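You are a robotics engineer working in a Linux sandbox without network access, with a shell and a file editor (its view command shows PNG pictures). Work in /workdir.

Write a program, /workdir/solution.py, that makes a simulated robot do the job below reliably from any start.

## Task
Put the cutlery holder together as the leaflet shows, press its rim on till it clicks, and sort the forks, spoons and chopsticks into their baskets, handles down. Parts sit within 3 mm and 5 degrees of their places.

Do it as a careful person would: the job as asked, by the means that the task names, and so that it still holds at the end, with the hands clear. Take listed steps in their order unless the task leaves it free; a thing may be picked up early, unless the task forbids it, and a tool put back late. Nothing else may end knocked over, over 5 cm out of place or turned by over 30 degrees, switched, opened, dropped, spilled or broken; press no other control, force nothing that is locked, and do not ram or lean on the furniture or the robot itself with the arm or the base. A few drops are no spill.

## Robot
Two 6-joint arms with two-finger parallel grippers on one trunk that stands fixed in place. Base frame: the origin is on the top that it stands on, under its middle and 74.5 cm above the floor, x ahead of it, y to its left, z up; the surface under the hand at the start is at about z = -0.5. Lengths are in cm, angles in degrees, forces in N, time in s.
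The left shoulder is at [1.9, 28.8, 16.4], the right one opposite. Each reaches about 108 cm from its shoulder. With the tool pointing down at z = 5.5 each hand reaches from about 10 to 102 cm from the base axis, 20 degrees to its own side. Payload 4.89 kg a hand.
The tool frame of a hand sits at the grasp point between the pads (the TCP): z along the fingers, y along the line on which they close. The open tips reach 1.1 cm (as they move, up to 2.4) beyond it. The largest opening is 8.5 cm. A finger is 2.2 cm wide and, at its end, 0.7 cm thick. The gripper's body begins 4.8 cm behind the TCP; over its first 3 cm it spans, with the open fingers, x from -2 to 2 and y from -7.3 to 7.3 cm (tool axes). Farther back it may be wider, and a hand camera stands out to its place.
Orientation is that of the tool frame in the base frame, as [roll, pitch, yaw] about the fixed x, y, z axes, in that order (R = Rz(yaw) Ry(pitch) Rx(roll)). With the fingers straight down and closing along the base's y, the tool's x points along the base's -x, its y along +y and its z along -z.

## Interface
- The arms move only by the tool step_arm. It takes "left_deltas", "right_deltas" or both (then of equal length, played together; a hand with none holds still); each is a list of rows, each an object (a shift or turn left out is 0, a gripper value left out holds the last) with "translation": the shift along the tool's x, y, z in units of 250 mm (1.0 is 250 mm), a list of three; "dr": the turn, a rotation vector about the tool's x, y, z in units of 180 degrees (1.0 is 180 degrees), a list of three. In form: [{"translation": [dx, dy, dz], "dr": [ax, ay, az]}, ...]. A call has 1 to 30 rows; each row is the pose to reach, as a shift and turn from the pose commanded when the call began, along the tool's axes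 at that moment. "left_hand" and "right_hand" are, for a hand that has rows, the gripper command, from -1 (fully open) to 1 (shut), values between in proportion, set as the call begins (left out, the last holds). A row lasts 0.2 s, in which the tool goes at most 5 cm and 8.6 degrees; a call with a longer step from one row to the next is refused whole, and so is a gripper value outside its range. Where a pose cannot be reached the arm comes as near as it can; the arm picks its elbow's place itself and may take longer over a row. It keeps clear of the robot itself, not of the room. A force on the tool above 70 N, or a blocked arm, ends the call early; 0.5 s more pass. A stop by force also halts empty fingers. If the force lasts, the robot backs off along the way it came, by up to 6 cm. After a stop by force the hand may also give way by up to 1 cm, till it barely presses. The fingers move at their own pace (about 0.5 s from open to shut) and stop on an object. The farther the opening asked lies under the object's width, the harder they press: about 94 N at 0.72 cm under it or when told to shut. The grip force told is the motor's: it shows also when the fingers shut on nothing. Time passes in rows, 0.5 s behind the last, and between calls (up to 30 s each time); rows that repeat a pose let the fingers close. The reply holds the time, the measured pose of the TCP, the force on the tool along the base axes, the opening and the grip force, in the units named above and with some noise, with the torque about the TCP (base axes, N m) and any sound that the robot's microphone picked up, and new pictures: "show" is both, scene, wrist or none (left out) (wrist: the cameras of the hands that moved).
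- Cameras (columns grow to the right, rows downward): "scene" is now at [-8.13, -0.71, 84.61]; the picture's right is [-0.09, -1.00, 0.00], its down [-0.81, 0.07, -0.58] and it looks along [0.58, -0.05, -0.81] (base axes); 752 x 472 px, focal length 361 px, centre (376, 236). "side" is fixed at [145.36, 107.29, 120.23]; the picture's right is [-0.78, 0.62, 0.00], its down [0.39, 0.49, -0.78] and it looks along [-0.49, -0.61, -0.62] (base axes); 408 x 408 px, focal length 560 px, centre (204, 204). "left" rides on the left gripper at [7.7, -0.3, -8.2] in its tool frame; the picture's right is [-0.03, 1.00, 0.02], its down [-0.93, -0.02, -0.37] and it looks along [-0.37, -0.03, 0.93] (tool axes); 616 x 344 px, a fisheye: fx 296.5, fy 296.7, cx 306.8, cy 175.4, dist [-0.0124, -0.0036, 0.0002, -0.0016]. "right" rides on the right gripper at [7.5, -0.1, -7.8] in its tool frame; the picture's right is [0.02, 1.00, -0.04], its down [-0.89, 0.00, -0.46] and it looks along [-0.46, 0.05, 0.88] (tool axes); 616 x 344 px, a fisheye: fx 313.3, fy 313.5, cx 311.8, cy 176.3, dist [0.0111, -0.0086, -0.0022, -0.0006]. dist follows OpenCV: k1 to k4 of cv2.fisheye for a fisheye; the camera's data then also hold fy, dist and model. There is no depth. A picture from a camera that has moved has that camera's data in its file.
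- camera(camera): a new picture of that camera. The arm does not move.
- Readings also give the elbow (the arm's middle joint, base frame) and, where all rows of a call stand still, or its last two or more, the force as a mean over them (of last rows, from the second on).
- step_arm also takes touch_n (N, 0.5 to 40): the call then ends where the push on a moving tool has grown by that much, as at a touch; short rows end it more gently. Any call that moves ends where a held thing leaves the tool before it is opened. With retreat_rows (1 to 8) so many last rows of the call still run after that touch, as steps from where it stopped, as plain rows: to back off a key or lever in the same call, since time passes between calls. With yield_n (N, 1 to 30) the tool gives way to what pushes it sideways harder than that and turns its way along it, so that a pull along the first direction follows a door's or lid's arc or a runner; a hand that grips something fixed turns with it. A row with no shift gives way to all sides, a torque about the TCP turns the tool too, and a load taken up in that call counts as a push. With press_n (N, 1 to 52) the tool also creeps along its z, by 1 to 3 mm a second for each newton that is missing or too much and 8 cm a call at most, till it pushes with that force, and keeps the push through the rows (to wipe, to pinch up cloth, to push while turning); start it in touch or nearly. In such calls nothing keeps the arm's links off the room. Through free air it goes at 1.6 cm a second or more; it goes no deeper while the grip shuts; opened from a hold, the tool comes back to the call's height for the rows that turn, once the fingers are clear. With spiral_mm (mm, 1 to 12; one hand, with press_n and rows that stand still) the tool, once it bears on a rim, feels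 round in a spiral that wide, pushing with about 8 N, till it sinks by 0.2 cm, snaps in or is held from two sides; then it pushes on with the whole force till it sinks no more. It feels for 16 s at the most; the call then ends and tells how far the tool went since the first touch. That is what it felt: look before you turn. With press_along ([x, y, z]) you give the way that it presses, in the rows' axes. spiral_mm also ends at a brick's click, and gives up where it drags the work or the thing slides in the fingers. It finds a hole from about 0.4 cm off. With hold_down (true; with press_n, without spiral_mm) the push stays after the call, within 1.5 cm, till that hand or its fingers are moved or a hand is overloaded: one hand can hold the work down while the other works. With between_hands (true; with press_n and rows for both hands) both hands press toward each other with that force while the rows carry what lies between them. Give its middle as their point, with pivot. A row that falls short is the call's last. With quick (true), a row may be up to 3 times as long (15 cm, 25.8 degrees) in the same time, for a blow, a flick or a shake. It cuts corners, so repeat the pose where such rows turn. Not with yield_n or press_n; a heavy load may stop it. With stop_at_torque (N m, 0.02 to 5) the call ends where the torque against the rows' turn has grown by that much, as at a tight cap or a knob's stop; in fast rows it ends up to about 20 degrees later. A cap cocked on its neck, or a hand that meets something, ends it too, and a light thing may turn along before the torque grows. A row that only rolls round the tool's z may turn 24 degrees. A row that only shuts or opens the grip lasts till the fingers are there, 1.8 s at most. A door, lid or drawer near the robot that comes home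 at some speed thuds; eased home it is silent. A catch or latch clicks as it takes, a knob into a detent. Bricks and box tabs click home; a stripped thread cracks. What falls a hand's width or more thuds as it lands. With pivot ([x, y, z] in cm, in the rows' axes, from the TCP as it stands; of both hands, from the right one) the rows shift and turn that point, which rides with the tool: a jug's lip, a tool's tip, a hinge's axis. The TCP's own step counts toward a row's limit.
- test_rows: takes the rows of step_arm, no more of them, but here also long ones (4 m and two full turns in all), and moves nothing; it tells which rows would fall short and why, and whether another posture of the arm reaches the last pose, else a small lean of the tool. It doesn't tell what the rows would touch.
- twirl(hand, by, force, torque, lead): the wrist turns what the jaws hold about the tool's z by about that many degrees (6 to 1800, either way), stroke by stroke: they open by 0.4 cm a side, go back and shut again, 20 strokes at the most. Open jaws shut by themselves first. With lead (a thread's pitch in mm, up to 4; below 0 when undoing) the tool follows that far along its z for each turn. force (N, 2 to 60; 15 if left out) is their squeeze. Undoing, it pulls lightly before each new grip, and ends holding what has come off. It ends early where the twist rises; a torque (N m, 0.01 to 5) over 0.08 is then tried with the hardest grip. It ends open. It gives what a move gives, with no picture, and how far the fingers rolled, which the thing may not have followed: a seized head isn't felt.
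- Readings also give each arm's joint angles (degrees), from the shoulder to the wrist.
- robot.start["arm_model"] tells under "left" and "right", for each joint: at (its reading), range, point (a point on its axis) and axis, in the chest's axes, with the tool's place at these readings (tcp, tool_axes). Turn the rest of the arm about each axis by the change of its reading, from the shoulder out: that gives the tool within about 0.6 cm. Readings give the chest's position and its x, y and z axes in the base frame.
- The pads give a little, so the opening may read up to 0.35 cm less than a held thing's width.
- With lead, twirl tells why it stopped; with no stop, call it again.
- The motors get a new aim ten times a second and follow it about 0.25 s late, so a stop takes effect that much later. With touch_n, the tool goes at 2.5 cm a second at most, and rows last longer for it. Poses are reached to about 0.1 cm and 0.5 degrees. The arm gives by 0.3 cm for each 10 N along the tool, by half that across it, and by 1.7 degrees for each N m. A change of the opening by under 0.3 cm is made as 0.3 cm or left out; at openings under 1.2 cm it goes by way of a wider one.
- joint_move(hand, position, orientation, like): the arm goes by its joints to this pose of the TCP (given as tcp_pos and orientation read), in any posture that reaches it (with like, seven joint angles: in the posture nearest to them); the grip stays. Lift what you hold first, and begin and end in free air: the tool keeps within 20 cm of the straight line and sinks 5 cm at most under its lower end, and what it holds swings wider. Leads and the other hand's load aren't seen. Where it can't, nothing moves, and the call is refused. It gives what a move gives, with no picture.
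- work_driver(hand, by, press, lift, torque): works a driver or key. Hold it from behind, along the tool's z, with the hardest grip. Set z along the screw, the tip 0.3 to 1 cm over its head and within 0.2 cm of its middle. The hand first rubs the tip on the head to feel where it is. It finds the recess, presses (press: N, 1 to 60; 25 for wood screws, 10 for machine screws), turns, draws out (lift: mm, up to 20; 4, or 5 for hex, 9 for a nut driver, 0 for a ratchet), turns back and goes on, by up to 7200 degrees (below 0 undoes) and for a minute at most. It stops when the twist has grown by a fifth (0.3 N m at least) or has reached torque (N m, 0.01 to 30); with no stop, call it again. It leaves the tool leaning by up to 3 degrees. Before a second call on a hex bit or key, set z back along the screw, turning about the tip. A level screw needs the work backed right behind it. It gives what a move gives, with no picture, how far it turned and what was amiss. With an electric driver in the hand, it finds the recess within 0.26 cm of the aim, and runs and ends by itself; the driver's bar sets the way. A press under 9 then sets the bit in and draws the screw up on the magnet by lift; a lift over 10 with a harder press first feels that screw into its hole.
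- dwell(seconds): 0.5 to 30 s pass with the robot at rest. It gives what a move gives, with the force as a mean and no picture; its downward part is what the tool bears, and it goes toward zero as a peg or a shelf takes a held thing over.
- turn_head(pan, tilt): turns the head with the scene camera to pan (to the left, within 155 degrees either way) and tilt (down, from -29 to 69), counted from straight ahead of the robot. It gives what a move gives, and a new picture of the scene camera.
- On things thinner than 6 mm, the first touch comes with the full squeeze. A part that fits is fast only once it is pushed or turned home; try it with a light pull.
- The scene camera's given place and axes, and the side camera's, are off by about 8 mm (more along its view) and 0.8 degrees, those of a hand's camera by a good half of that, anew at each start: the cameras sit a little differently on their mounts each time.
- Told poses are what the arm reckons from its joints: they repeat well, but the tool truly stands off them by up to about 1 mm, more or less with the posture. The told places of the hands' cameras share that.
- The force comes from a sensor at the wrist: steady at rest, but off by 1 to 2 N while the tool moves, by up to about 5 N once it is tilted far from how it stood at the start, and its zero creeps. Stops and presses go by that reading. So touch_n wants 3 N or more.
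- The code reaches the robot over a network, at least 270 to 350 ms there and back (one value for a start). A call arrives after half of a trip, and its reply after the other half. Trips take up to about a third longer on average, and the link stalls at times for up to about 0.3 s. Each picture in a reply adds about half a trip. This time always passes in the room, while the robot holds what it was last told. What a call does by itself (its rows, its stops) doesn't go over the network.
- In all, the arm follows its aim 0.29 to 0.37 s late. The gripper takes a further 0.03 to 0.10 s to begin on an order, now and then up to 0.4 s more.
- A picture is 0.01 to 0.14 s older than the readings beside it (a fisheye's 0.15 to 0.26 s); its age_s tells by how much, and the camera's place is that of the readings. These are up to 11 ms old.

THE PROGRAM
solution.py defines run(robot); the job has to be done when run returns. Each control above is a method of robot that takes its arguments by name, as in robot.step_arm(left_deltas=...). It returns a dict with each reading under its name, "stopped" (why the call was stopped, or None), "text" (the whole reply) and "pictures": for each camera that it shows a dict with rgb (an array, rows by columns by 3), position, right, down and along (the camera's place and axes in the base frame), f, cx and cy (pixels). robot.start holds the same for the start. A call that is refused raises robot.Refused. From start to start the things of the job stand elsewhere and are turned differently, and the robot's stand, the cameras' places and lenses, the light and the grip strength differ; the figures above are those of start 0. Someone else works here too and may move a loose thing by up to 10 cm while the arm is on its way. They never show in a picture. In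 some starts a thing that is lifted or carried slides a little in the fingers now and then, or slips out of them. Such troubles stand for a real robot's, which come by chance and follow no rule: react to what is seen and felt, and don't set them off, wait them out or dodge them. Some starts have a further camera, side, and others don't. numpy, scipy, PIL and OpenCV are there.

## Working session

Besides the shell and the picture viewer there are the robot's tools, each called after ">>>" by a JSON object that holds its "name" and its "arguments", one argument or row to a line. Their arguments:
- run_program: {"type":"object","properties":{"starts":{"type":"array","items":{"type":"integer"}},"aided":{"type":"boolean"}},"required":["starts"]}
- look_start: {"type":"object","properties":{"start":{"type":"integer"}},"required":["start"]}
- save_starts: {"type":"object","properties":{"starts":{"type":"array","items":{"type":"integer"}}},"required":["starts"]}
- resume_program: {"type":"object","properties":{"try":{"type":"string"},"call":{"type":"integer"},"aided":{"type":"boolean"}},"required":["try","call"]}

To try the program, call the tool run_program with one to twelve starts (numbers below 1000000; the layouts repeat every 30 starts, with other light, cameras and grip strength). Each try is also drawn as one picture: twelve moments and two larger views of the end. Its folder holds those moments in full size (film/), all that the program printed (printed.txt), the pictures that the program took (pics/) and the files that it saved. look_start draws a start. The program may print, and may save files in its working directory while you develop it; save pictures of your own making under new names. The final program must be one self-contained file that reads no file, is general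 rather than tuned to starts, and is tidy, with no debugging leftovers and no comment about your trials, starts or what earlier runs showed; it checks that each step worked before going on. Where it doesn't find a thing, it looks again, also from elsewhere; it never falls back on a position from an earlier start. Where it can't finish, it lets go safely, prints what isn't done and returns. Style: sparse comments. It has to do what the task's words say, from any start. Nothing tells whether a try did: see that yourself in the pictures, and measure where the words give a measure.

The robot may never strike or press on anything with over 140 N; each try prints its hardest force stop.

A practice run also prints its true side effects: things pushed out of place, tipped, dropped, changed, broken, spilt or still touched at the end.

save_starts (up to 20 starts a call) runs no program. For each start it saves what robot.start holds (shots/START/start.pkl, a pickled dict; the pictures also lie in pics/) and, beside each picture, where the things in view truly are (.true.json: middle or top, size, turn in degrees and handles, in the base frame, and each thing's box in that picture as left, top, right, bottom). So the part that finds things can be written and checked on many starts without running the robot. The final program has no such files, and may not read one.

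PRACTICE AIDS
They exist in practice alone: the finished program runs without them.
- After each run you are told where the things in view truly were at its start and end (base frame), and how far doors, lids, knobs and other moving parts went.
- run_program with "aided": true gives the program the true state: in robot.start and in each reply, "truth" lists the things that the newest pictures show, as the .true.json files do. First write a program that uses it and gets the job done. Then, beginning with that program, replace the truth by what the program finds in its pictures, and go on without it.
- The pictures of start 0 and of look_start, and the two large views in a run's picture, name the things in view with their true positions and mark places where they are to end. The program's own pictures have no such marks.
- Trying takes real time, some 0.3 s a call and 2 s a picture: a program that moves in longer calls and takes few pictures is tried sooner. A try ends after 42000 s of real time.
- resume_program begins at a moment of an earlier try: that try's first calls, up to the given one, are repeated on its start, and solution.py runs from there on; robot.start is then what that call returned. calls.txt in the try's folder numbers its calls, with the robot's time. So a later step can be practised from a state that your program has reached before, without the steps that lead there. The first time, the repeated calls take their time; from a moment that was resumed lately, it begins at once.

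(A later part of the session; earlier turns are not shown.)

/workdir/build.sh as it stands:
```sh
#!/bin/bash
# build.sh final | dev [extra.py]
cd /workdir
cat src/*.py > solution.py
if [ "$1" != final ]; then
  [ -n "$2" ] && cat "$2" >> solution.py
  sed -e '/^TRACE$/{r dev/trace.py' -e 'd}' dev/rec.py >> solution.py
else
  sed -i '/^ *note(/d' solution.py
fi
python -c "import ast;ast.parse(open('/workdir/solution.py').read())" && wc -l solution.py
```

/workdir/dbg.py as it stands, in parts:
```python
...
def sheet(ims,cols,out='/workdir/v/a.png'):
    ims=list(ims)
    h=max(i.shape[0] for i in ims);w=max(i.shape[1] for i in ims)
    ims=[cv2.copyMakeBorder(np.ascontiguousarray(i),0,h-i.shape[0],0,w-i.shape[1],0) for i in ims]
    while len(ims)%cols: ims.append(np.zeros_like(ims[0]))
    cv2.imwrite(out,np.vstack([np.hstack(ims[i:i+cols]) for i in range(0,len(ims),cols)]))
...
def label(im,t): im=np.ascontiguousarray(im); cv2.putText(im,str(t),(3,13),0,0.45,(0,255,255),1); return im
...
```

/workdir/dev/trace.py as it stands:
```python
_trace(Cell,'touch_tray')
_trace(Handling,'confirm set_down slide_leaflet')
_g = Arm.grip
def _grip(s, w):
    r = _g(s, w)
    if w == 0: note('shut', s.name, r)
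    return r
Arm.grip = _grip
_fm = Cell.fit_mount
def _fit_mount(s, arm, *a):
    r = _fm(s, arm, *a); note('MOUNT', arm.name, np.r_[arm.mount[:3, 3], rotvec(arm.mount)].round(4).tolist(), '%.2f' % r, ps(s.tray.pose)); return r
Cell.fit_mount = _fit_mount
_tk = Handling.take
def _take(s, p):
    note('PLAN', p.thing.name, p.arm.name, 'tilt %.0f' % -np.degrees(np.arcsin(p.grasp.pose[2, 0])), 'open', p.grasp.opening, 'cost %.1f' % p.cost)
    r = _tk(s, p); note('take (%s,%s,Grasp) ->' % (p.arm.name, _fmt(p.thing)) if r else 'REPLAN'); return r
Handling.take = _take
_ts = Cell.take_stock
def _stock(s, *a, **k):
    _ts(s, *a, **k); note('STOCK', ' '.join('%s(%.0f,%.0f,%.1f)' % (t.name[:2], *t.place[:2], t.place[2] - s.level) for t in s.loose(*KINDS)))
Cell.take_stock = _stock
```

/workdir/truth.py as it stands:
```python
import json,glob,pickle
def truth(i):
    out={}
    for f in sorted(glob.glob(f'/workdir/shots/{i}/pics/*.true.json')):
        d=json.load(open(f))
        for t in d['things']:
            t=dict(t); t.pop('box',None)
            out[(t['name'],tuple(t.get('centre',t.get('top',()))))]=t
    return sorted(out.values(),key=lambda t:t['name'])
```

>>> {"name": "run_program", "arguments": {
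  "starts": [226,227,229,230,231,232,233,234,235,236,237,238]
}}

```text
start 226: the program ran to its end; ended at 1853 s after 768 calls; force stops 0; side effects: none; picture: runs/035_start226/film.png
truly, at the start (base frame, cm): steel sleeve middle [62.9, -3.3, 4.8], turned -93.0 degrees; green chopstick basket middle [32.0, -37.1, 5.8], turned -134.0 degrees; red chopstick middle [44.3, -35.1, 1.7], turned -98.0 degrees; red chopstick middle [40.8, -35.0, 1.7], turned -104.0 degrees; red chopstick middle [47.8, 27.6, 1.7], turned 78.0 degrees; red chopstick middle [44.1, 28.1, 1.7], turned -111.0 degrees; blue spoon basket middle [35.3, -25.2, 5.8], turned 78.0 degrees; cream spoon middle [58.1, -39.2, 1.2], turned 8.0 degrees; cream spoon middle [57.1, -28.0, 1.2], turned 155.0 degrees; cream spoon middle [58.1, 15.6, 1.2], turned 0.0 degrees; cream spoon middle [58.2, 24.8, 1.2], turned 179.0 degrees; red fork basket middle [60.8, 39.5, 5.8], turned 148.0 degrees; cream fork middle [54.1, -44.3, 1.2], turned 0.0 degrees; cream fork middle [57.3, -34.6, 1.2], turned -171.0 degrees; cream fork middle [60.4, 20.1, 1.2], turned 7.0 degrees; cream fork middle [60.6, 31.6, 1.2], turned -175.0 degrees
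truly, at the end (base frame, cm): steel sleeve middle [46.9, -3.5, 5.4], turned -93.0 degrees; green chopstick basket middle [46.4, -11.3, 6.4], turned -93.0 degrees; red chopstick middle [48.0, -9.6, 12.2], turned -175.0 degrees; red chopstick middle [47.8, -13.1, 12.2], turned -175.0 degrees; red chopstick middle [45.1, -9.4, 12.2], turned -175.0 degrees; red chopstick middle [44.8, -13.0, 12.2], turned -175.0 degrees; blue spoon basket middle [46.9, -3.5, 6.4], turned 87.0 degrees; cream spoon middle [47.5, -5.4, 9.5], turned 178.0 degrees; cream spoon middle [45.3, -5.8, 9.5], turned -111.0 degrees; cream spoon middle [48.8, -1.8, 9.5], turned -4.0 degrees; cream spoon middle [44.7, -1.7, 9.5], turned -178.0 degrees; red fork basket middle [47.3, 4.2, 6.4], turned 87.0 degrees; cream fork middle [45.1, 6.2, 9.9], turned 174.0 degrees; cream fork middle [47.8, 2.4, 9.9], turned 177.0 degrees; cream fork middle [48.9, 5.8, 9.9], turned 159.0 degrees; cream fork middle [45.1, 2.0, 9.9], turned -148.0 degrees
Trying again: the sleeve slipped out of the fingers.
Trying again: the sleeve is not in the hand as it was.
Trying again: the chopstick slipped out of the fingers.
The holder is assembled and the cutlery is sorted.

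start 227: the program ran to its end; ended at 1604 s after 688 calls; force stops 0; side effects: none; picture: runs/035_start227/film.png
truly, at the start (base frame, cm): steel sleeve middle [58.3, -1.6, 4.6], turned -101.0 degrees; green chopstick basket middle [30.0, -29.0, 5.6], turned 142.0 degrees; red chopstick middle [41.1, -34.1, 1.5], turned -101.0 degrees; red chopstick middle [37.7, -33.8, 1.5], turned 82.0 degrees; red chopstick middle [41.2, 29.0, 1.5], turned -94.0 degrees; red chopstick middle [37.0, 29.3, 1.5], turned 98.0 degrees; blue spoon basket middle [28.3, -39.3, 5.6], turned 24.0 degrees; cream spoon middle [55.1, -37.9, 1.0], turned 4.0 degrees; cream spoon middle [54.3, -24.8, 1.0], turned 12.0 degrees; cream spoon middle [54.8, 17.1, 1.0], turned 0.0 degrees; cream spoon middle [51.7, 27.0, 1.0], turned 14.0 degrees; red fork basket middle [29.9, 28.9, 5.6], turned 48.0 degrees; cream fork middle [51.5, -41.8, 1.0], turned 1.0 degrees; cream fork middle [54.9, -30.8, 1.0], turned -2.0 degrees; cream fork middle [53.1, 22.1, 1.0], turned -4.0 degrees; cream fork middle [58.8, 40.8, 0.7], turned -89.0 degrees
truly, at the end (base frame, cm): steel sleeve middle [41.9, -2.3, 5.2], turned -90.0 degrees; green chopstick basket middle [41.9, -10.1, 6.2], turned 90.0 degrees; red chopstick middle [43.4, -8.3, 12.0], turned -171.0 degrees; red chopstick middle [43.3, -11.9, 12.0], turned -171.0 degrees; red chopstick middle [40.4, -8.3, 12.0], turned -171.0 degrees; red chopstick middle [40.4, -11.9, 12.0], turned -171.0 degrees; blue spoon basket middle [41.8, -2.3, 6.2], turned 91.0 degrees; cream spoon middle [43.5, -0.5, 9.3], turned 1.0 degrees; cream spoon middle [42.5, -4.6, 9.3], turned -158.0 degrees; cream spoon middle [40.6, -0.5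, 9.3], turned 0.0 degrees; cream spoon middle [40.0, -4.9, 9.3], turned -118.0 degrees; red fork basket middle [41.8, 5.4, 6.2], turned 90.0 degrees; cream fork middle [39.4, 6.8, 9.7], turned -162.0 degrees; cream fork middle [39.6, 3.0, 9.7], turned -156.0 degrees; cream fork middle [42.4, 3.5, 9.7], turned -179.0 degrees; cream fork middle [42.3, 6.7, 9.7], turned -163.0 degrees
The holder is assembled and the cutlery is sorted.

start 229: the program ran to its end; ended at 1559 s after 680 calls; force stops 0; side effects: none; picture: runs/035_start229/film.png
truly, at the start (base frame, cm): steel sleeve middle [58.6, 12.4, 4.7], turned 88.0 degrees; green chopstick basket middle [29.1, -16.9, 5.7], turned -94.0 degrees; red chopstick middle [41.6, -20.5, 1.6], turned 85.0 degrees; red chopstick middle [37.1, -20.1, 1.3], turned -107.0 degrees; red chopstick middle [39.7, 42.8, 1.6], turned -84.0 degrees; red chopstick middle [36.2, 42.1, 1.6], turned -89.0 degrees; blue spoon basket middle [30.2, 34.6, 5.7], turned -79.0 degrees; cream spoon middle [51.9, -24.0, 1.1], turned 1.0 degrees; cream spoon middle [53.2, -11.7, 1.1], turned -173.0 degrees; cream spoon middle [53.4, 30.5, 1.1], turned -1.0 degrees; cream spoon middle [52.4, 42.6, 1.1], turned -161.0 degrees; red fork basket middle [25.4, -34.1, 5.4], turned 106.0 degrees; cream fork middle [52.8, -31.2, 1.1], turned 23.0 degrees; cream fork middle [52.4, -19.1, 1.1], turned 5.0 degrees; cream fork middle [53.0, 35.9, 1.1], turned 15.0 degrees; cream fork middle [49.5, 54.3, 1.1], turned 154.0 degrees
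truly, at the end (base frame, cm): steel sleeve middle [41.3, 10.9, 5.3], turned 91.0 degrees; green chopstick basket middle [41.3, 3.3, 6.3], turned -89.0 degrees; red chopstick middle [39.9, 1.4, 12.1], turned -179.0 degrees; red chopstick middle [43.2, 1.5, 12.1], turned 1.0 degrees; red chopstick middle [42.8, 5.2, 12.1], turned -175.0 degrees; red chopstick middle [40.2, 5.0, 12.1], turned 4.0 degrees; blue spoon basket middle [41.2, 10.9, 6.3], turned -89.0 degrees; cream spoon middle [38.9, 12.3, 9.4], turned -159.0 degrees; cream spoon middle [38.9, 8.6, 9.4], turned -158.0 degrees; cream spoon middle [41.8, 9.3, 9.4], turned -179.0 degrees; cream spoon middle [41.8, 12.8, 9.4], turned -177.0 degrees; red fork basket middle [41.1, 18.6, 6.3], turned 91.0 degrees; cream fork middle [41.7, 20.0, 9.8], turned -169.0 degrees; cream fork middle [41.7, 16.9, 9.8], turned 178.0 degrees; cream fork middle [39.1, 19.8, 9.9], turned -131.0 degrees; cream fork middle [38.9, 16.9, 9.8], turned -179.0 degrees
The holder is assembled and the cutlery is sorted.

start 230: the program ran to its end; ended at 1717 s after 713 calls; force stops 0; side effects: none; picture: runs/035_start230/film.png
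truly, at the start (base frame, cm): steel sleeve middle [59.2, 1.8, 4.3], turned -98.0 degrees; green chopstick basket middle [30.9, -27.2, 5.3], turned 79.0 degrees; red chopstick middle [41.8, -29.3, 1.2], turned -91.0 degrees; red chopstick middle [38.2, -29.3, 1.2], turned 94.0 degrees; red chopstick middle [42.9, 33.4, 1.2], turned 75.0 degrees; red chopstick middle [39.4, 33.9, 1.2], turned 78.0 degrees; blue spoon basket middle [32.8, 28.4, 5.3], turned 84.0 degrees; cream spoon middle [53.1, -35.6, 0.7], turned -7.0 degrees; cream spoon middle [52.0, -21.7, 0.7], turned 161.0 degrees; cream spoon middle [55.3, 18.6, 0.7], turned -9.0 degrees; cream spoon middle [53.9, 32.9, 0.7], turned -7.0 degrees; red fork basket middle [28.3, -46.0, 4.9], turned 9.0 degrees; cream fork middle [51.3, -40.7, 0.7], turned -8.0 degrees; cream fork middle [52.3, -28.1, 0.7], turned -7.0 degrees; cream fork middle [55.5, 23.7, 0.7], turned 9.0 degrees; cream fork middle [52.1, 43.1, 0.7], turned 117.0 degrees
truly, at the end (base frame, cm): steel sleeve middle [43.2, 2.1, 4.9], turned -91.0 degrees; green chopstick basket middle [43.0, -5.6, 5.9], turned 89.0 degrees; red chopstick middle [41.5, -3.9, 11.7], turned -167.0 degrees; red chopstick middle [41.4, -7.5, 11.7], turned -167.0 degrees; red chopstick middle [44.4, -7.4, 11.7], turned -167.0 degrees; red chopstick middle [44.3, -3.8, 11.7], turned -167.0 degrees; blue spoon basket middle [43.2, 2.1, 5.9], turned 90.0 degrees; cream spoon middle [41.0, 3.8, 9.1], turned 180.0 degrees; cream spoon middle [41.4, -0.2, 9.1], turned -122.0 degrees; cream spoon middle [44.9, -0.2, 9.1], turned -65.0 degrees; cream spoon middle [43.8, 4.2, 9.0], turned 169.0 degrees; red fork basket middle [43.3, 9.8, 5.9], turned 89.0 degrees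; cream fork middle [43.9, 11.6, 9.4], turned 179.0 degrees; cream fork middle [45.0, 8.0, 9.5], turned 179.0 degrees; cream fork middle [41.0, 11.7, 9.4], turned 173.0 degrees; cream fork middle [42.1, 7.5, 9.4], turned -68.0 degrees
Trying again: the blue basket is not where it was.
The holder is assembled and the cutlery is sorted.

start 231: the program ran to its end; ended at 1775 s after 725 calls; force stops 0; side effects: none; picture: runs/035_start231/film.png
truly, at the start (base frame, cm): steel sleeve middle [63.8, 6.3, 4.8], turned -83.0 degrees; green chopstick basket middle [39.9, -21.0, 5.8], turned -71.0 degrees; red chopstick middle [50.6, -27.5, 1.7], turned -76.0 degrees; red chopstick middle [46.8, -27.7, 1.7], turned 101.0 degrees; red chopstick middle [44.4, 35.6, 1.7], turned 107.0 degrees; red chopstick middle [40.6, 34.9, 1.7], turned 102.0 degrees; blue spoon basket middle [35.4, 29.8, 5.8], turned 77.0 degrees; cream spoon middle [64.6, -30.1, 1.2], turned 178.0 degrees; cream spoon middle [62.5, -17.3, 1.2], turned 19.0 degrees; cream spoon middle [57.5, 21.4, 1.2], turned -176.0 degrees; cream spoon middle [56.7, 33.8, 1.2], turned -175.0 degrees; red fork basket middle [36.9, -41.4, 5.6], turned -120.0 degrees; cream fork middle [63.3, -37.2, 1.2], turned 18.0 degrees; cream fork middle [61.3, -25.1, 1.2], turned 178.0 degrees; cream fork middle [58.7, 28.3, 1.2], turned -1.0 degrees; cream fork middle [53.1, 44.8, 1.2], turned 174.0 degrees
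truly, at the end (base frame, cm): steel sleeve middle [48.5, 4.0, 5.4], turned -84.0 degrees; green chopstick basket middle [49.3, -3.7, 6.4], turned -83.0 degrees; red chopstick middle [47.6, -1.7, 12.2], turned 96.0 degrees; red chopstick middle [48.0, -5.6, 12.2], turned -166.0 degrees; red chopstick middle [50.4, -1.7, 12.2], turned -166.0 degrees; red chopstick middle [50.9, -5.3, 12.2], turned -166.0 degrees; blue spoon basket middle [48.5, 4.0, 6.4], turned 96.0 degrees; cream spoon middle [46.5, 1.8, 9.5], turned -171.0 degrees; cream spoon middle [46.0, 5.4, 9.5], turned -163.0 degrees; cream spoon middle [48.9, 6.0, 9.5], turned -177.0 degrees; cream spoon middle [49.7, 3.1, 9.5], turned 122.0 degrees; red fork basket middle [47.6, 11.7, 6.4], turned -84.0 degrees; cream fork middle [48.4, 10.1, 9.9], turned -172.0 degrees; cream fork middle [48.0, 14.1, 9.9], turned 163.0 degrees; cream fork middle [45.1, 13.2, 9.9], turned -169.0 degrees; cream fork middle [45.9, 9.0, 9.9], turned -129.0 degrees
Trying again: the sleeve is not where it was.
The holder is assembled and the cutlery is sorted.

start 232: the program ran to its end; ended at 1571 s after 648 calls; force stops 0; side effects: none; picture: runs/035_start232/film.png
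truly, at the start (base frame, cm): steel sleeve middle [61.9, -0.6, 4.9], turned -94.0 degrees; green chopstick basket middle [38.2, 27.3, 5.9], turned 5.0 degrees; red chopstick middle [43.8, -30.8, 1.7], turned 86.0 degrees; red chopstick middle [40.4, -30.1, 1.7], turned -95.0 degrees; red chopstick middle [48.5, 31.7, 1.7], turned 93.0 degrees; red chopstick middle [45.0, 31.7, 1.7], turned 86.0 degrees; blue spoon basket middle [34.0, -31.4, 5.9], turned 172.0 degrees; cream spoon middle [58.1, -36.5, 1.2], turned -4.0 degrees; cream spoon middle [56.8, -26.4, 1.2], turned -6.0 degrees; cream spoon middle [58.7, 19.7, 1.2], turned -6.0 degrees; cream spoon middle [58.9, 28.7, 1.2], turned -2.0 degrees; red fork basket middle [29.4, -45.3, 5.6], turned -110.0 degrees; cream fork middle [52.0, -42.7, 1.3], turned -170.0 degrees; cream fork middle [54.6, -30.9, 1.3], turned -7.0 degrees; cream fork middle [58.8, 23.4, 1.3], turned 3.0 degrees; cream fork middle [56.5, 40.4, 1.2], turned -64.0 degrees
truly, at the end (base frame, cm): steel sleeve middle [47.1, 0.5, 5.5], turned -94.0 degrees; green chopstick basket middle [46.5, -7.2, 6.5], turned -94.0 degrees; red chopstick middle [45.1, -5.2, 12.3], turned 169.0 degrees; red chopstick middle [44.8, -8.8, 12.3], turned 169.0 degrees; red chopstick middle [48.0, -5.5, 12.3], turned 169.0 degrees; red chopstick middle [47.8, -9.0, 12.3], turned 169.0 degrees; blue spoon basket middle [47.0, 0.6, 6.5], turned -94.0 degrees; cream spoon middle [44.9, 2.7, 9.6], turned 176.0 degrees; cream spoon middle [45.6, -1.6, 9.6], turned -86.0 degrees; cream spoon middle [47.7, 2.2, 9.5], turned 176.0 degrees; cream spoon middle [48.5, -1.8, 9.6], turned -78.0 degrees; red fork basket middle [47.5, 8.3, 6.5], turned -94.0 degrees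; cream fork middle [48.2, 9.6, 9.9], turned -165.0 degrees; cream fork middle [48.0, 6.5, 9.9], turned 176.0 degrees; cream fork middle [46.2, 9.7, 10.0], turned -90.0 degrees; cream fork middle [45.1, 6.1, 9.9], turned -160.0 degrees
The holder is assembled and the cutlery is sorted.

start 233: the program ran to its end; ended at 1761 s after 749 calls; force stops 0; side effects: none; picture: runs/035_start233/film.png
truly, at the start (base frame, cm): steel sleeve middle [66.7, 7.6, 4.3], turned -83.0 degrees; green chopstick basket middle [42.8, -36.4, 5.3], turned -159.0 degrees; red chopstick middle [53.2, -26.2, 1.2], turned -78.0 degrees; red chopstick middle [50.0, -26.3, 1.2], turned 102.0 degrees; red chopstick middle [48.3, 36.3, 1.2], turned 100.0 degrees; red chopstick middle [44.9, 36.3, 1.2], turned -71.0 degrees; blue spoon basket middle [39.7, -20.8, 5.3], turned -177.0 degrees; cream spoon middle [67.5, -28.4, 0.7], turned -161.0 degrees; cream spoon middle [66.6, -16.9, 0.7], turned 12.0 degrees; cream spoon middle [62.2, 24.1, 0.7], turned 9.0 degrees; cream spoon middle [59.1, 34.8, 0.7], turned -175.0 degrees; red fork basket middle [39.6, 31.2, 5.3], turned 89.0 degrees; cream fork middle [64.2, -35.1, 0.7], turned -146.0 degrees; cream fork middle [65.5, -21.5, 0.7], turned -5.0 degrees; cream fork middle [60.0, 29.4, 0.7], turned -174.0 degrees; cream fork middle [58.3, 47.3, 0.7], turned -172.0 degrees
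truly, at the end (base frame, cm): steel sleeve middle [51.5, 5.0, 4.9], turned -85.0 degrees; green chopstick basket middle [52.1, -2.7, 5.9], turned -86.0 degrees; red chopstick middle [50.7, -4.6, 11.7], turned -166.0 degrees; red chopstick middle [50.4, -1.0, 11.7], turned -166.0 degrees; red chopstick middle [53.4, -0.8, 11.7], turned -166.0 degrees; red chopstick middle [53.6, -4.4, 11.7], turned -166.0 degrees; blue spoon basket middle [51.5, 5.0, 5.9], turned -86.0 degrees; cream spoon middle [52.2, 2.8, 9.0], turned -161.0 degrees; cream spoon middle [52.0, 6.4, 9.0], turned -154.0 degrees; cream spoon middle [49.1, 6.2, 9.0], turned -157.0 degrees; cream spoon middle [49.6, 2.5, 9.0], turned -138.0 degrees; red fork basket middle [50.8, 12.7, 5.9], turned 95.0 degrees; cream fork middle [51.5, 11.0, 9.4], turned -175.0 degrees; cream fork middle [51.2, 14.3, 9.4], turned -170.0 degrees; cream fork middle [48.7, 10.2, 9.4], turned -153.0 degrees; cream fork middle [48.3, 14.3, 9.4], turned -175.0 degrees
Trying again: the chopstick slipped out of the fingers.
Trying again: the fork slipped out of the fingers.
Trying again: the fork slipped out of the fingers.
The holder is assembled and the cutlery is sorted.

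start 234: the program ran to its end; ended at 1655 s after 691 calls; force stops 0; side effects: none; picture: runs/035_start234/film.png
truly, at the start (base frame, cm): steel sleeve middle [65.5, -1.6, 4.6], turned -94.0 degrees; green chopstick basket middle [36.7, -29.3, 5.6], turned 154.0 degrees; red chopstick middle [50.2, -32.1, 1.5], turned -104.0 degrees; red chopstick middle [46.5, -31.2, 1.2], turned -115.0 degrees; red chopstick middle [49.8, 31.6, 1.5], turned 99.0 degrees; red chopstick middle [46.2, 31.2, 1.2], turned 109.0 degrees; blue spoon basket middle [40.6, 22.9, 5.6], turned -106.0 degrees; cream spoon middle [64.1, -35.3, 1.0], turned 1.0 degrees; cream spoon middle [62.5, -22.8, 1.0], turned -172.0 degrees; cream spoon middle [62.7, 18.8, 1.0], turned 160.0 degrees; cream spoon middle [65.6, 32.2, 1.0], turned -151.0 degrees; red fork basket middle [58.0, -49.1, 5.2], turned -159.0 degrees; cream fork middle [60.0, -39.6, 1.0], turned 4.0 degrees; cream fork middle [62.9, -30.8, 1.0], turned -2.0 degrees; cream fork middle [62.2, 24.2, 1.0], turned -22.0 degrees; cream fork middle [59.9, 42.0, 1.0], turned 179.0 degrees
truly, at the end (base frame, cm): steel sleeve middle [51.0, -0.1, 5.2], turned -90.0 degrees; green chopstick basket middle [50.9, -7.9, 6.2], turned 90.0 degrees; red chopstick middle [49.3, -9.8, 12.0], turned -171.0 degrees; red chopstick middle [49.3, -6.1, 12.0], turned -171.0 degrees; red chopstick middle [52.3, -9.7, 12.0], turned -171.0 degrees; red chopstick middle [52.3, -6.1, 12.0], turned -171.0 degrees; blue spoon basket middle [50.9, -0.2, 6.2], turned -89.0 degrees; cream spoon middle [51.5, 1.6, 9.3], turned -179.0 degrees; cream spoon middle [51.6, -1.9, 9.3], turned -179.0 degrees; cream spoon middle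 [48.7, -2.5, 9.3], turned -158.0 degrees; cream spoon middle [48.7, 1.1, 9.3], turned -156.0 degrees; red fork basket middle [51.0, 7.6, 6.2], turned 90.0 degrees; cream fork middle [51.5, 5.8, 9.7], turned 179.0 degrees; cream fork middle [51.6, 9.3, 9.7], turned -176.0 degrees; cream fork middle [48.8, 9.5, 9.8], turned 179.0 degrees; cream fork middle [49.0, 5.1, 9.7], turned -124.0 degrees
Trying again: the red basket is not where it was.
Trying again: the chopstick slipped out of the fingers.
Trying again: the chopstick slipped out of the fingers.
The holder is assembled and the cutlery is sorted.

start 235: the program ran to its end; ended at 1786 s after 746 calls; force stops 0; side effects: none; picture: runs/035_start235/film.png
truly, at the start (base frame, cm): steel sleeve middle [65.9, 5.9, 4.7], turned 79.0 degrees; green chopstick basket middle [42.3, 31.7, 5.7], turned -107.0 degrees; red chopstick middle [51.1, -26.1, 1.6], turned 80.0 degrees; red chopstick middle [47.2, -25.9, 1.6], turned -93.0 degrees; red chopstick middle [51.5, 36.3, 1.6], turned -94.0 degrees; red chopstick middle [47.6, 36.4, 1.6], turned -88.0 degrees; blue spoon basket middle [41.6, -27.6, 5.7], turned 85.0 degrees; cream spoon middle [62.1, -30.2, 1.1], turned 5.0 degrees; cream spoon middle [64.2, -17.1, 1.1], turned 168.0 degrees; cream spoon middle [62.5, 23.2, 1.1], turned -7.0 degrees; cream spoon middle [62.2, 36.0, 1.1], turned -2.0 degrees; red fork basket middle [57.1, -44.7, 4.9], turned 94.0 degrees; cream fork middle [60.4, -37.5, 1.1], turned 2.0 degrees; cream fork middle [64.8, -24.7, 1.1], turned 4.0 degrees; cream fork middle [64.9, 29.0, 1.1], turned 178.0 degrees; cream fork middle [61.9, 45.8, 1.1], turned 137.0 degrees
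truly, at the end (base frame, cm): steel sleeve middle [52.2, 4.9, 5.3], turned 89.0 degrees; green chopstick basket middle [51.9, -2.8, 6.3], turned -91.0 degrees; red chopstick middle [53.3, -4.7, 12.1], turned -167.0 degrees; red chopstick middle [50.4, -4.5, 12.1], turned -167.0 degrees; red chopstick middle [53.4, -1.0, 12.1], turned -167.0 degrees; red chopstick middle [50.5, -1.0, 12.1], turned -167.0 degrees; blue spoon basket middle [52.1, 4.9, 6.3], turned 89.0 degrees; cream spoon middle [52.7, 3.4, 9.4], turned 166.0 degrees; cream spoon middle [52.8, 6.7, 9.5], turned 180.0 degrees; cream spoon middle [49.8, 3.2, 9.4], turned 179.0 degrees; cream spoon middle [49.8, 6.7, 9.4], turned 179.0 degrees; red fork basket middle [52.2, 12.7, 6.3], turned 89.0 degrees; cream fork middle [50.0, 14.8, 9.8], turned 164.0 degrees; cream fork middle [52.9, 10.6, 9.8], turned -171.0 degrees; cream fork middle [49.9, 10.4, 9.8], turned -161.0 degrees; cream fork middle [52.8, 14.0, 9.8], turned -169.0 degrees
Trying again: the spoon slipped out of the fingers.
Trying again: the fork slid in the fingers.
The holder is assembled and the cutlery is sorted.

start 236: the program ran to its end; ended at 2694 s after 1073 calls; force stops 0; side effects: none; picture: runs/035_start236/film.png
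truly, at the start (base frame, cm): steel sleeve middle [69.2, -8.5, 4.8], turned 78.0 degrees; green chopstick basket middle [38.2, -31.3, 5.8], turned -68.0 degrees; red chopstick middle [48.6, -34.9, 1.7], turned 92.0 degrees; red chopstick middle [44.7, -34.9, 1.7], turned 95.0 degrees; red chopstick middle [53.6, 27.9, 1.7], turned -97.0 degrees; red chopstick middle [49.4, 27.7, 1.7], turned -94.0 degrees; blue spoon basket middle [38.8, -44.0, 5.8], turned -41.0 degrees; cream spoon middle [59.1, -40.0, 1.2], turned 10.0 degrees; cream spoon middle [58.8, -27.9, 1.2], turned 148.0 degrees; cream spoon middle [66.2, 13.5, 1.2], turned -154.0 degrees; cream spoon middle [64.3, 36.8, 1.2], turned -4.0 degrees; red fork basket middle [43.3, 21.0, 5.8], turned -4.0 degrees; cream fork middle [59.4, -46.6, 1.2], turned -7.0 degrees; cream fork middle [59.7, -34.9, 1.2], turned -179.0 degrees; cream fork middle [65.6, 19.0, 1.2], turned 18.0 degrees; cream fork middle [67.1, 26.7, 1.2], turned -171.0 degrees
truly, at the end (base frame, cm): steel sleeve middle [51.5, -3.9, 5.4], turned 85.0 degrees; green chopstick basket middle [50.8, -11.7, 6.4], turned -95.0 degrees; red chopstick middle [52.0, -13.5, 12.2], turned 177.0 degrees; red chopstick middle [49.1, -13.3, 12.2], turned 177.0 degrees; red chopstick middle [49.5, -9.8, 12.2], turned 177.0 degrees; red chopstick middle [52.3, -10.0, 12.2], turned 177.0 degrees; blue spoon basket middle [51.5, -3.9, 6.4], turned -94.0 degrees; cream spoon middle [52.0, -5.7, 9.5], turned 167.0 degrees; cream spoon middle [49.0, -5.7, 9.5], turned -178.0 degrees; cream spoon middle [52.2, -2.2, 9.5], turned 175.0 degrees; cream spoon middle [49.3, -2.0, 9.5], turned 179.0 degrees; red fork basket middle [52.1, 3.8, 6.4], turned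 -95.0 degrees; cream fork middle [52.8, 5.0, 9.8], turned -161.0 degrees; cream fork middle [52.5, 1.8, 9.8], turned 175.0 degrees; cream fork middle [49.9, 5.6, 9.8], turned 174.0 degrees; cream fork middle [49.6, 1.7, 9.8], turned -163.0 degrees
Trying again: the chopstick does not go into its slot.
Trying again: the chopstick does not go into its slot.
Trying again: the chopstick does not go into its slot.
Trying again: the chopstick does not go into its slot.
Trying again: the chopstick does not go into its slot.
Trying again: the chopstick does not go into its slot.
The holder is assembled and the cutlery is sorted.

start 237: the program ran to its end; ended at 1833 s after 755 calls; force stops 0; side effects: none; picture: runs/035_start237/film.png
truly, at the start (base frame, cm): steel sleeve middle [57.8, 1.3, 4.9], turned -78.0 degrees; green chopstick basket middle [31.3, 31.8, 5.9], turned -84.0 degrees; red chopstick middle [42.2, -24.0, 1.7], turned 97.0 degrees; red chopstick middle [38.9, -23.3, 1.7], turned 101.0 degrees; red chopstick middle [39.3, 39.2, 1.7], turned 86.0 degrees; red chopstick middle [35.6, 38.8, 1.7], turned 95.0 degrees; blue spoon basket middle [32.2, -18.8, 5.9], turned 93.0 degrees; cream spoon middle [56.4, -26.3, 1.2], turned -1.0 degrees; cream spoon middle [54.2, -16.4, 1.2], turned 14.0 degrees; cream spoon middle [56.2, 21.4, 1.2], turned -55.0 degrees; cream spoon middle [51.9, 36.0, 1.2], turned 174.0 degrees; red fork basket middle [27.0, -32.0, 5.6], turned 133.0 degrees; cream fork middle [54.3, -30.9, 1.2], turned -5.0 degrees; cream fork middle [54.4, -20.9, 1.2], turned 1.0 degrees; cream fork middle [53.9, 31.1, 1.2], turned -1.0 degrees; cream fork middle [54.7, 48.2, 1.2], turned -152.0 degrees
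truly, at the end (base frame, cm): steel sleeve middle [41.9, 7.6, 5.5], turned -87.0 degrees; green chopstick basket middle [42.3, -0.2, 6.5], turned -87.0 degrees; red chopstick middle [40.8, 1.7, 12.3], turned -162.0 degrees; red chopstick middle [40.9, -1.9, 12.3], turned -162.0 degrees; red chopstick middle [43.7, 1.8, 12.3], turned -162.0 degrees; red chopstick middle [43.8, -1.7, 12.3], turned -162.0 degrees; blue spoon basket middle [42.0, 7.5, 6.5], turned 93.0 degrees; cream spoon middle [39.9, 5.1, 9.5], turned -155.0 degrees; cream spoon middle [39.6, 9.7, 9.5], turned 166.0 degrees; cream spoon middle [43.6, 9.4, 9.6], turned 3.0 degrees; cream spoon middle [42.7, 5.9, 9.5], turned -177.0 degrees; red fork basket middle [41.4, 15.3, 6.5], turned 93.0 degrees; cream fork middle [41.9, 16.6, 9.9], turned -158.0 degrees; cream fork middle [39.0, 17.2, 9.9], turned 174.0 degrees; cream fork middle [42.1, 13.0, 9.9], turned -157.0 degrees; cream fork middle [39.2, 13.8, 9.9], turned 175.0 degrees
Trying again: the sleeve slipped out of the fingers.
Trying again: the rim slipped out of the fingers.
Trying again: the spoon slid in the fingers.
The holder is assembled and the cutlery is sorted.

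start 238: the program ran to its end; ended at 1668 s after 698 calls; force stops 0; side effects: none; picture: runs/035_start238/film.png
truly, at the start (base frame, cm): steel sleeve middle [67.0, 5.2, 4.8], turned -82.0 degrees; green chopstick basket middle [42.3, -22.7, 5.8], turned 0.0 degrees; red chopstick middle [53.2, -28.4, 1.6], turned -87.0 degrees; red chopstick middle [49.5, -29.2, 1.6], turned 91.0 degrees; red chopstick middle [49.1, 33.9, 1.6], turned 93.0 degrees; red chopstick middle [45.2, 33.9, 1.6], turned -97.0 degrees; blue spoon basket middle [38.4, 26.2, 5.8], turned 99.0 degrees; cream spoon middle [67.3, -31.0, 1.1], turned -5.0 degrees; cream spoon middle [63.3, -20.5, 1.1], turned 7.0 degrees; cream spoon middle [63.0, 22.0, 1.1], turned 17.0 degrees; cream spoon middle [62.3, 33.4, 1.1], turned -167.0 degrees; red fork basket middle [39.7, -44.8, 5.5], turned -127.0 degrees; cream fork middle [66.5, -37.5, 1.1], turned 15.0 degrees; cream fork middle [64.1, -26.2, 1.1], turned -6.0 degrees; cream fork middle [60.5, 27.3, 1.1], turned 3.0 degrees; cream fork middle [60.9, 39.3, 1.1], turned -176.0 degrees
truly, at the end (base frame, cm): steel sleeve middle [51.9, 2.4, 5.4], turned -86.0 degrees; green chopstick basket middle [52.3, -5.4, 6.4], turned 94.0 degrees; red chopstick middle [51.4, -7.3, 12.2], turned 4.0 degrees; red chopstick middle [53.8, -3.5, 12.2], turned -63.0 degrees; red chopstick middle [53.9, -7.1, 12.2], turned -63.0 degrees; red chopstick middle [50.7, -3.7, 12.2], turned -63.0 degrees; blue spoon basket middle [52.0, 2.4, 6.4], turned 94.0 degrees; cream spoon middle [52.4, 4.1, 9.4], turned -176.0 degrees; cream spoon middle [52.7, 0.2, 9.4], turned -154.0 degrees; cream spoon middle [49.5, 4.0, 9.4], turned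 -177.0 degrees; cream spoon middle [49.9, -0.1, 9.4], turned -149.0 degrees; red fork basket middle [51.4, 10.0, 6.4], turned -86.0 degrees; cream fork middle [51.8, 11.9, 9.8], turned -175.0 degrees; cream fork middle [52.1, 8.3, 9.8], turned -176.0 degrees; cream fork middle [49.0, 11.4, 9.8], turned -169.0 degrees; cream fork middle [49.2, 7.6, 9.8], turned -158.0 degrees
Trying again: the fingers missed the spoon.
The holder is assembled and the cutlery is sorted.
```

```bash
cd /workdir && cp solution.py /tmp/final_035.py && cp -r src /tmp/src_035 && ./py leafcheck.py '035_*'; cat > /tmp/a.py <<'E'
from dbg import *
f=sorted(glob.glob('runs/033_start228/film/*.png'))
sheet([label(cv2.resize(cv2.imread(f[k])[150:350,120:470],None,fx=1.6,fy=1.6,interpolation=cv2.INTER_CUBIC),os.path.basename(f[k])) for k in (0,-1)],2,'v/b.png')
E
./py /tmp/a.py; ls runs/035_start236/pics/*.png | xargs -n1 basename | sort -n | tr '\n' ' ' | sed 's/.png//g; s/_left/L/g; s/_right/R/g' | cut -c1-1500
```

```text
035_start226 0.2 cm (match 0.94) 0.3 cm (match 0.97)
035_start227 0.3 cm (match 0.94) 0.3 cm (match 0.93)
035_start229 0.2 cm (match 0.96) 0.3 cm (match 0.72)
035_start230 0.3 cm (match 0.88) 0.2 cm (match 0.95)
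035_start231 0.3 cm (match 0.97) 0.7 cm (match 0.95)
035_start232 0.0 cm (match 0.89) 0.2 cm (match 0.94)
035_start233 0.0 cm (match 0.96) 0.0 cm (match 0.99)
035_start234 0.0 cm (match 0.97) 0.0 cm (match 0.99)
035_start235 0.0 cm (match 0.99) 0.0 cm (match 0.89)
035_start236 0.0 cm (match 0.96) 0.0 cm (match 0.97)
035_start237 0.3 cm (match 0.90) 0.4 cm (match 0.85)
035_start238 0.0 cm (match 0.97) 0.0 cm (match 0.99)
000L 000R 000_scene 000_side 001_scene 005L 007L 010L 012L 015L 017L 020L 022L 037L 039L 042L 044L 047L 051R 053R 056R 058R 061R 063R 066R 068R 071R 073R 076R 079R 081R 090R 100R 103R 106R 110R 118R 130R 132R 135R 139R 147R 158R 160R 164L 167L 175L 186L 188L 192R 195R 203R 218R 220R 240R 243R 253L 255L 259R 271R 274L 277L 286R 288R 291L 303L 307R 310R 325R 328R 341L 343L 346R 358R 361L 364L 373R 375R 378L 388R 390R 393L 414L 416L 418L 420L 424R 426R 428R 431L 434L 443R 445R 448L 457R 459R 462L 484L 486L 488L 490L 493R 495R 497R 500L 504L 512R 514R 517L 526R 528R 532L 553L 555L 557L 559L 563R 565R 567R 570L 573L 582R 584R 587L 596R 598R 601L 622L 624L 626L 628L 631R 633R 636R 639L 642L 650R 652R 655L 665R 667R 670L 690L 693L 695L 697L 700R 702R 704R 707L 710L 718R 720R 723L 733R 735R 738L 758L 760L 763L 765L 768R 770R 772R 775L 778L 786R 788R 791L 801R 803R 806L 818L 821R 824R 832L 834L 837R 850R 853L 856L 865R 867R 870L 883L 886R 889R 902R 905R 913L 915L 918R 931R 934L 937L 950L 953L 962R 964R 967L 980L 982L 985L 993R 995R 998L 1010L 1012L 1015L 1025R 1027R 1030L 1042L 1045R 1048R 1061L 1064L 1075R 1077R 1081L 1093L 1096R 1099R 1112L 1115L 1125R 1127R 1130L 1142L 
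```

View /workdir/v/b.png

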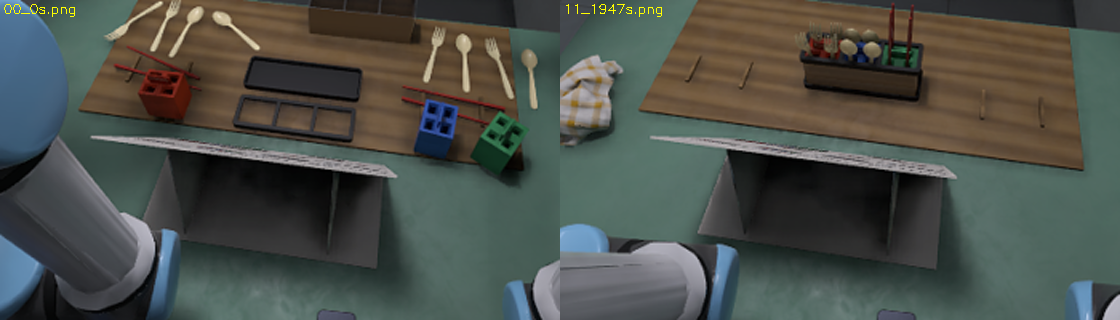

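View /workdir/runs/035_start236/film.png

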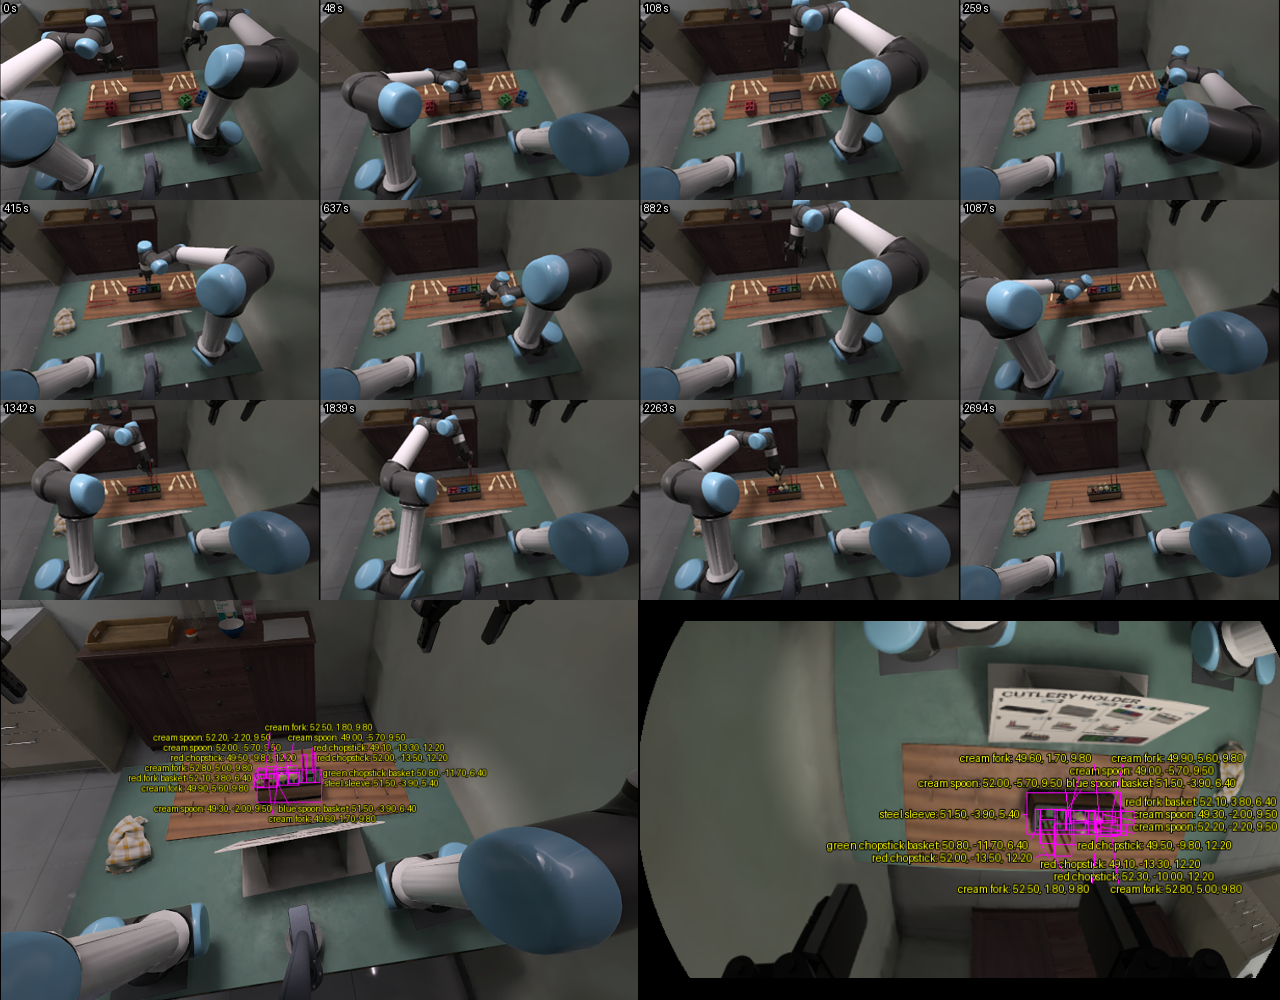

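```bash
cd /workdir && ./build.sh dev
```

```text
2072 solution.py
```

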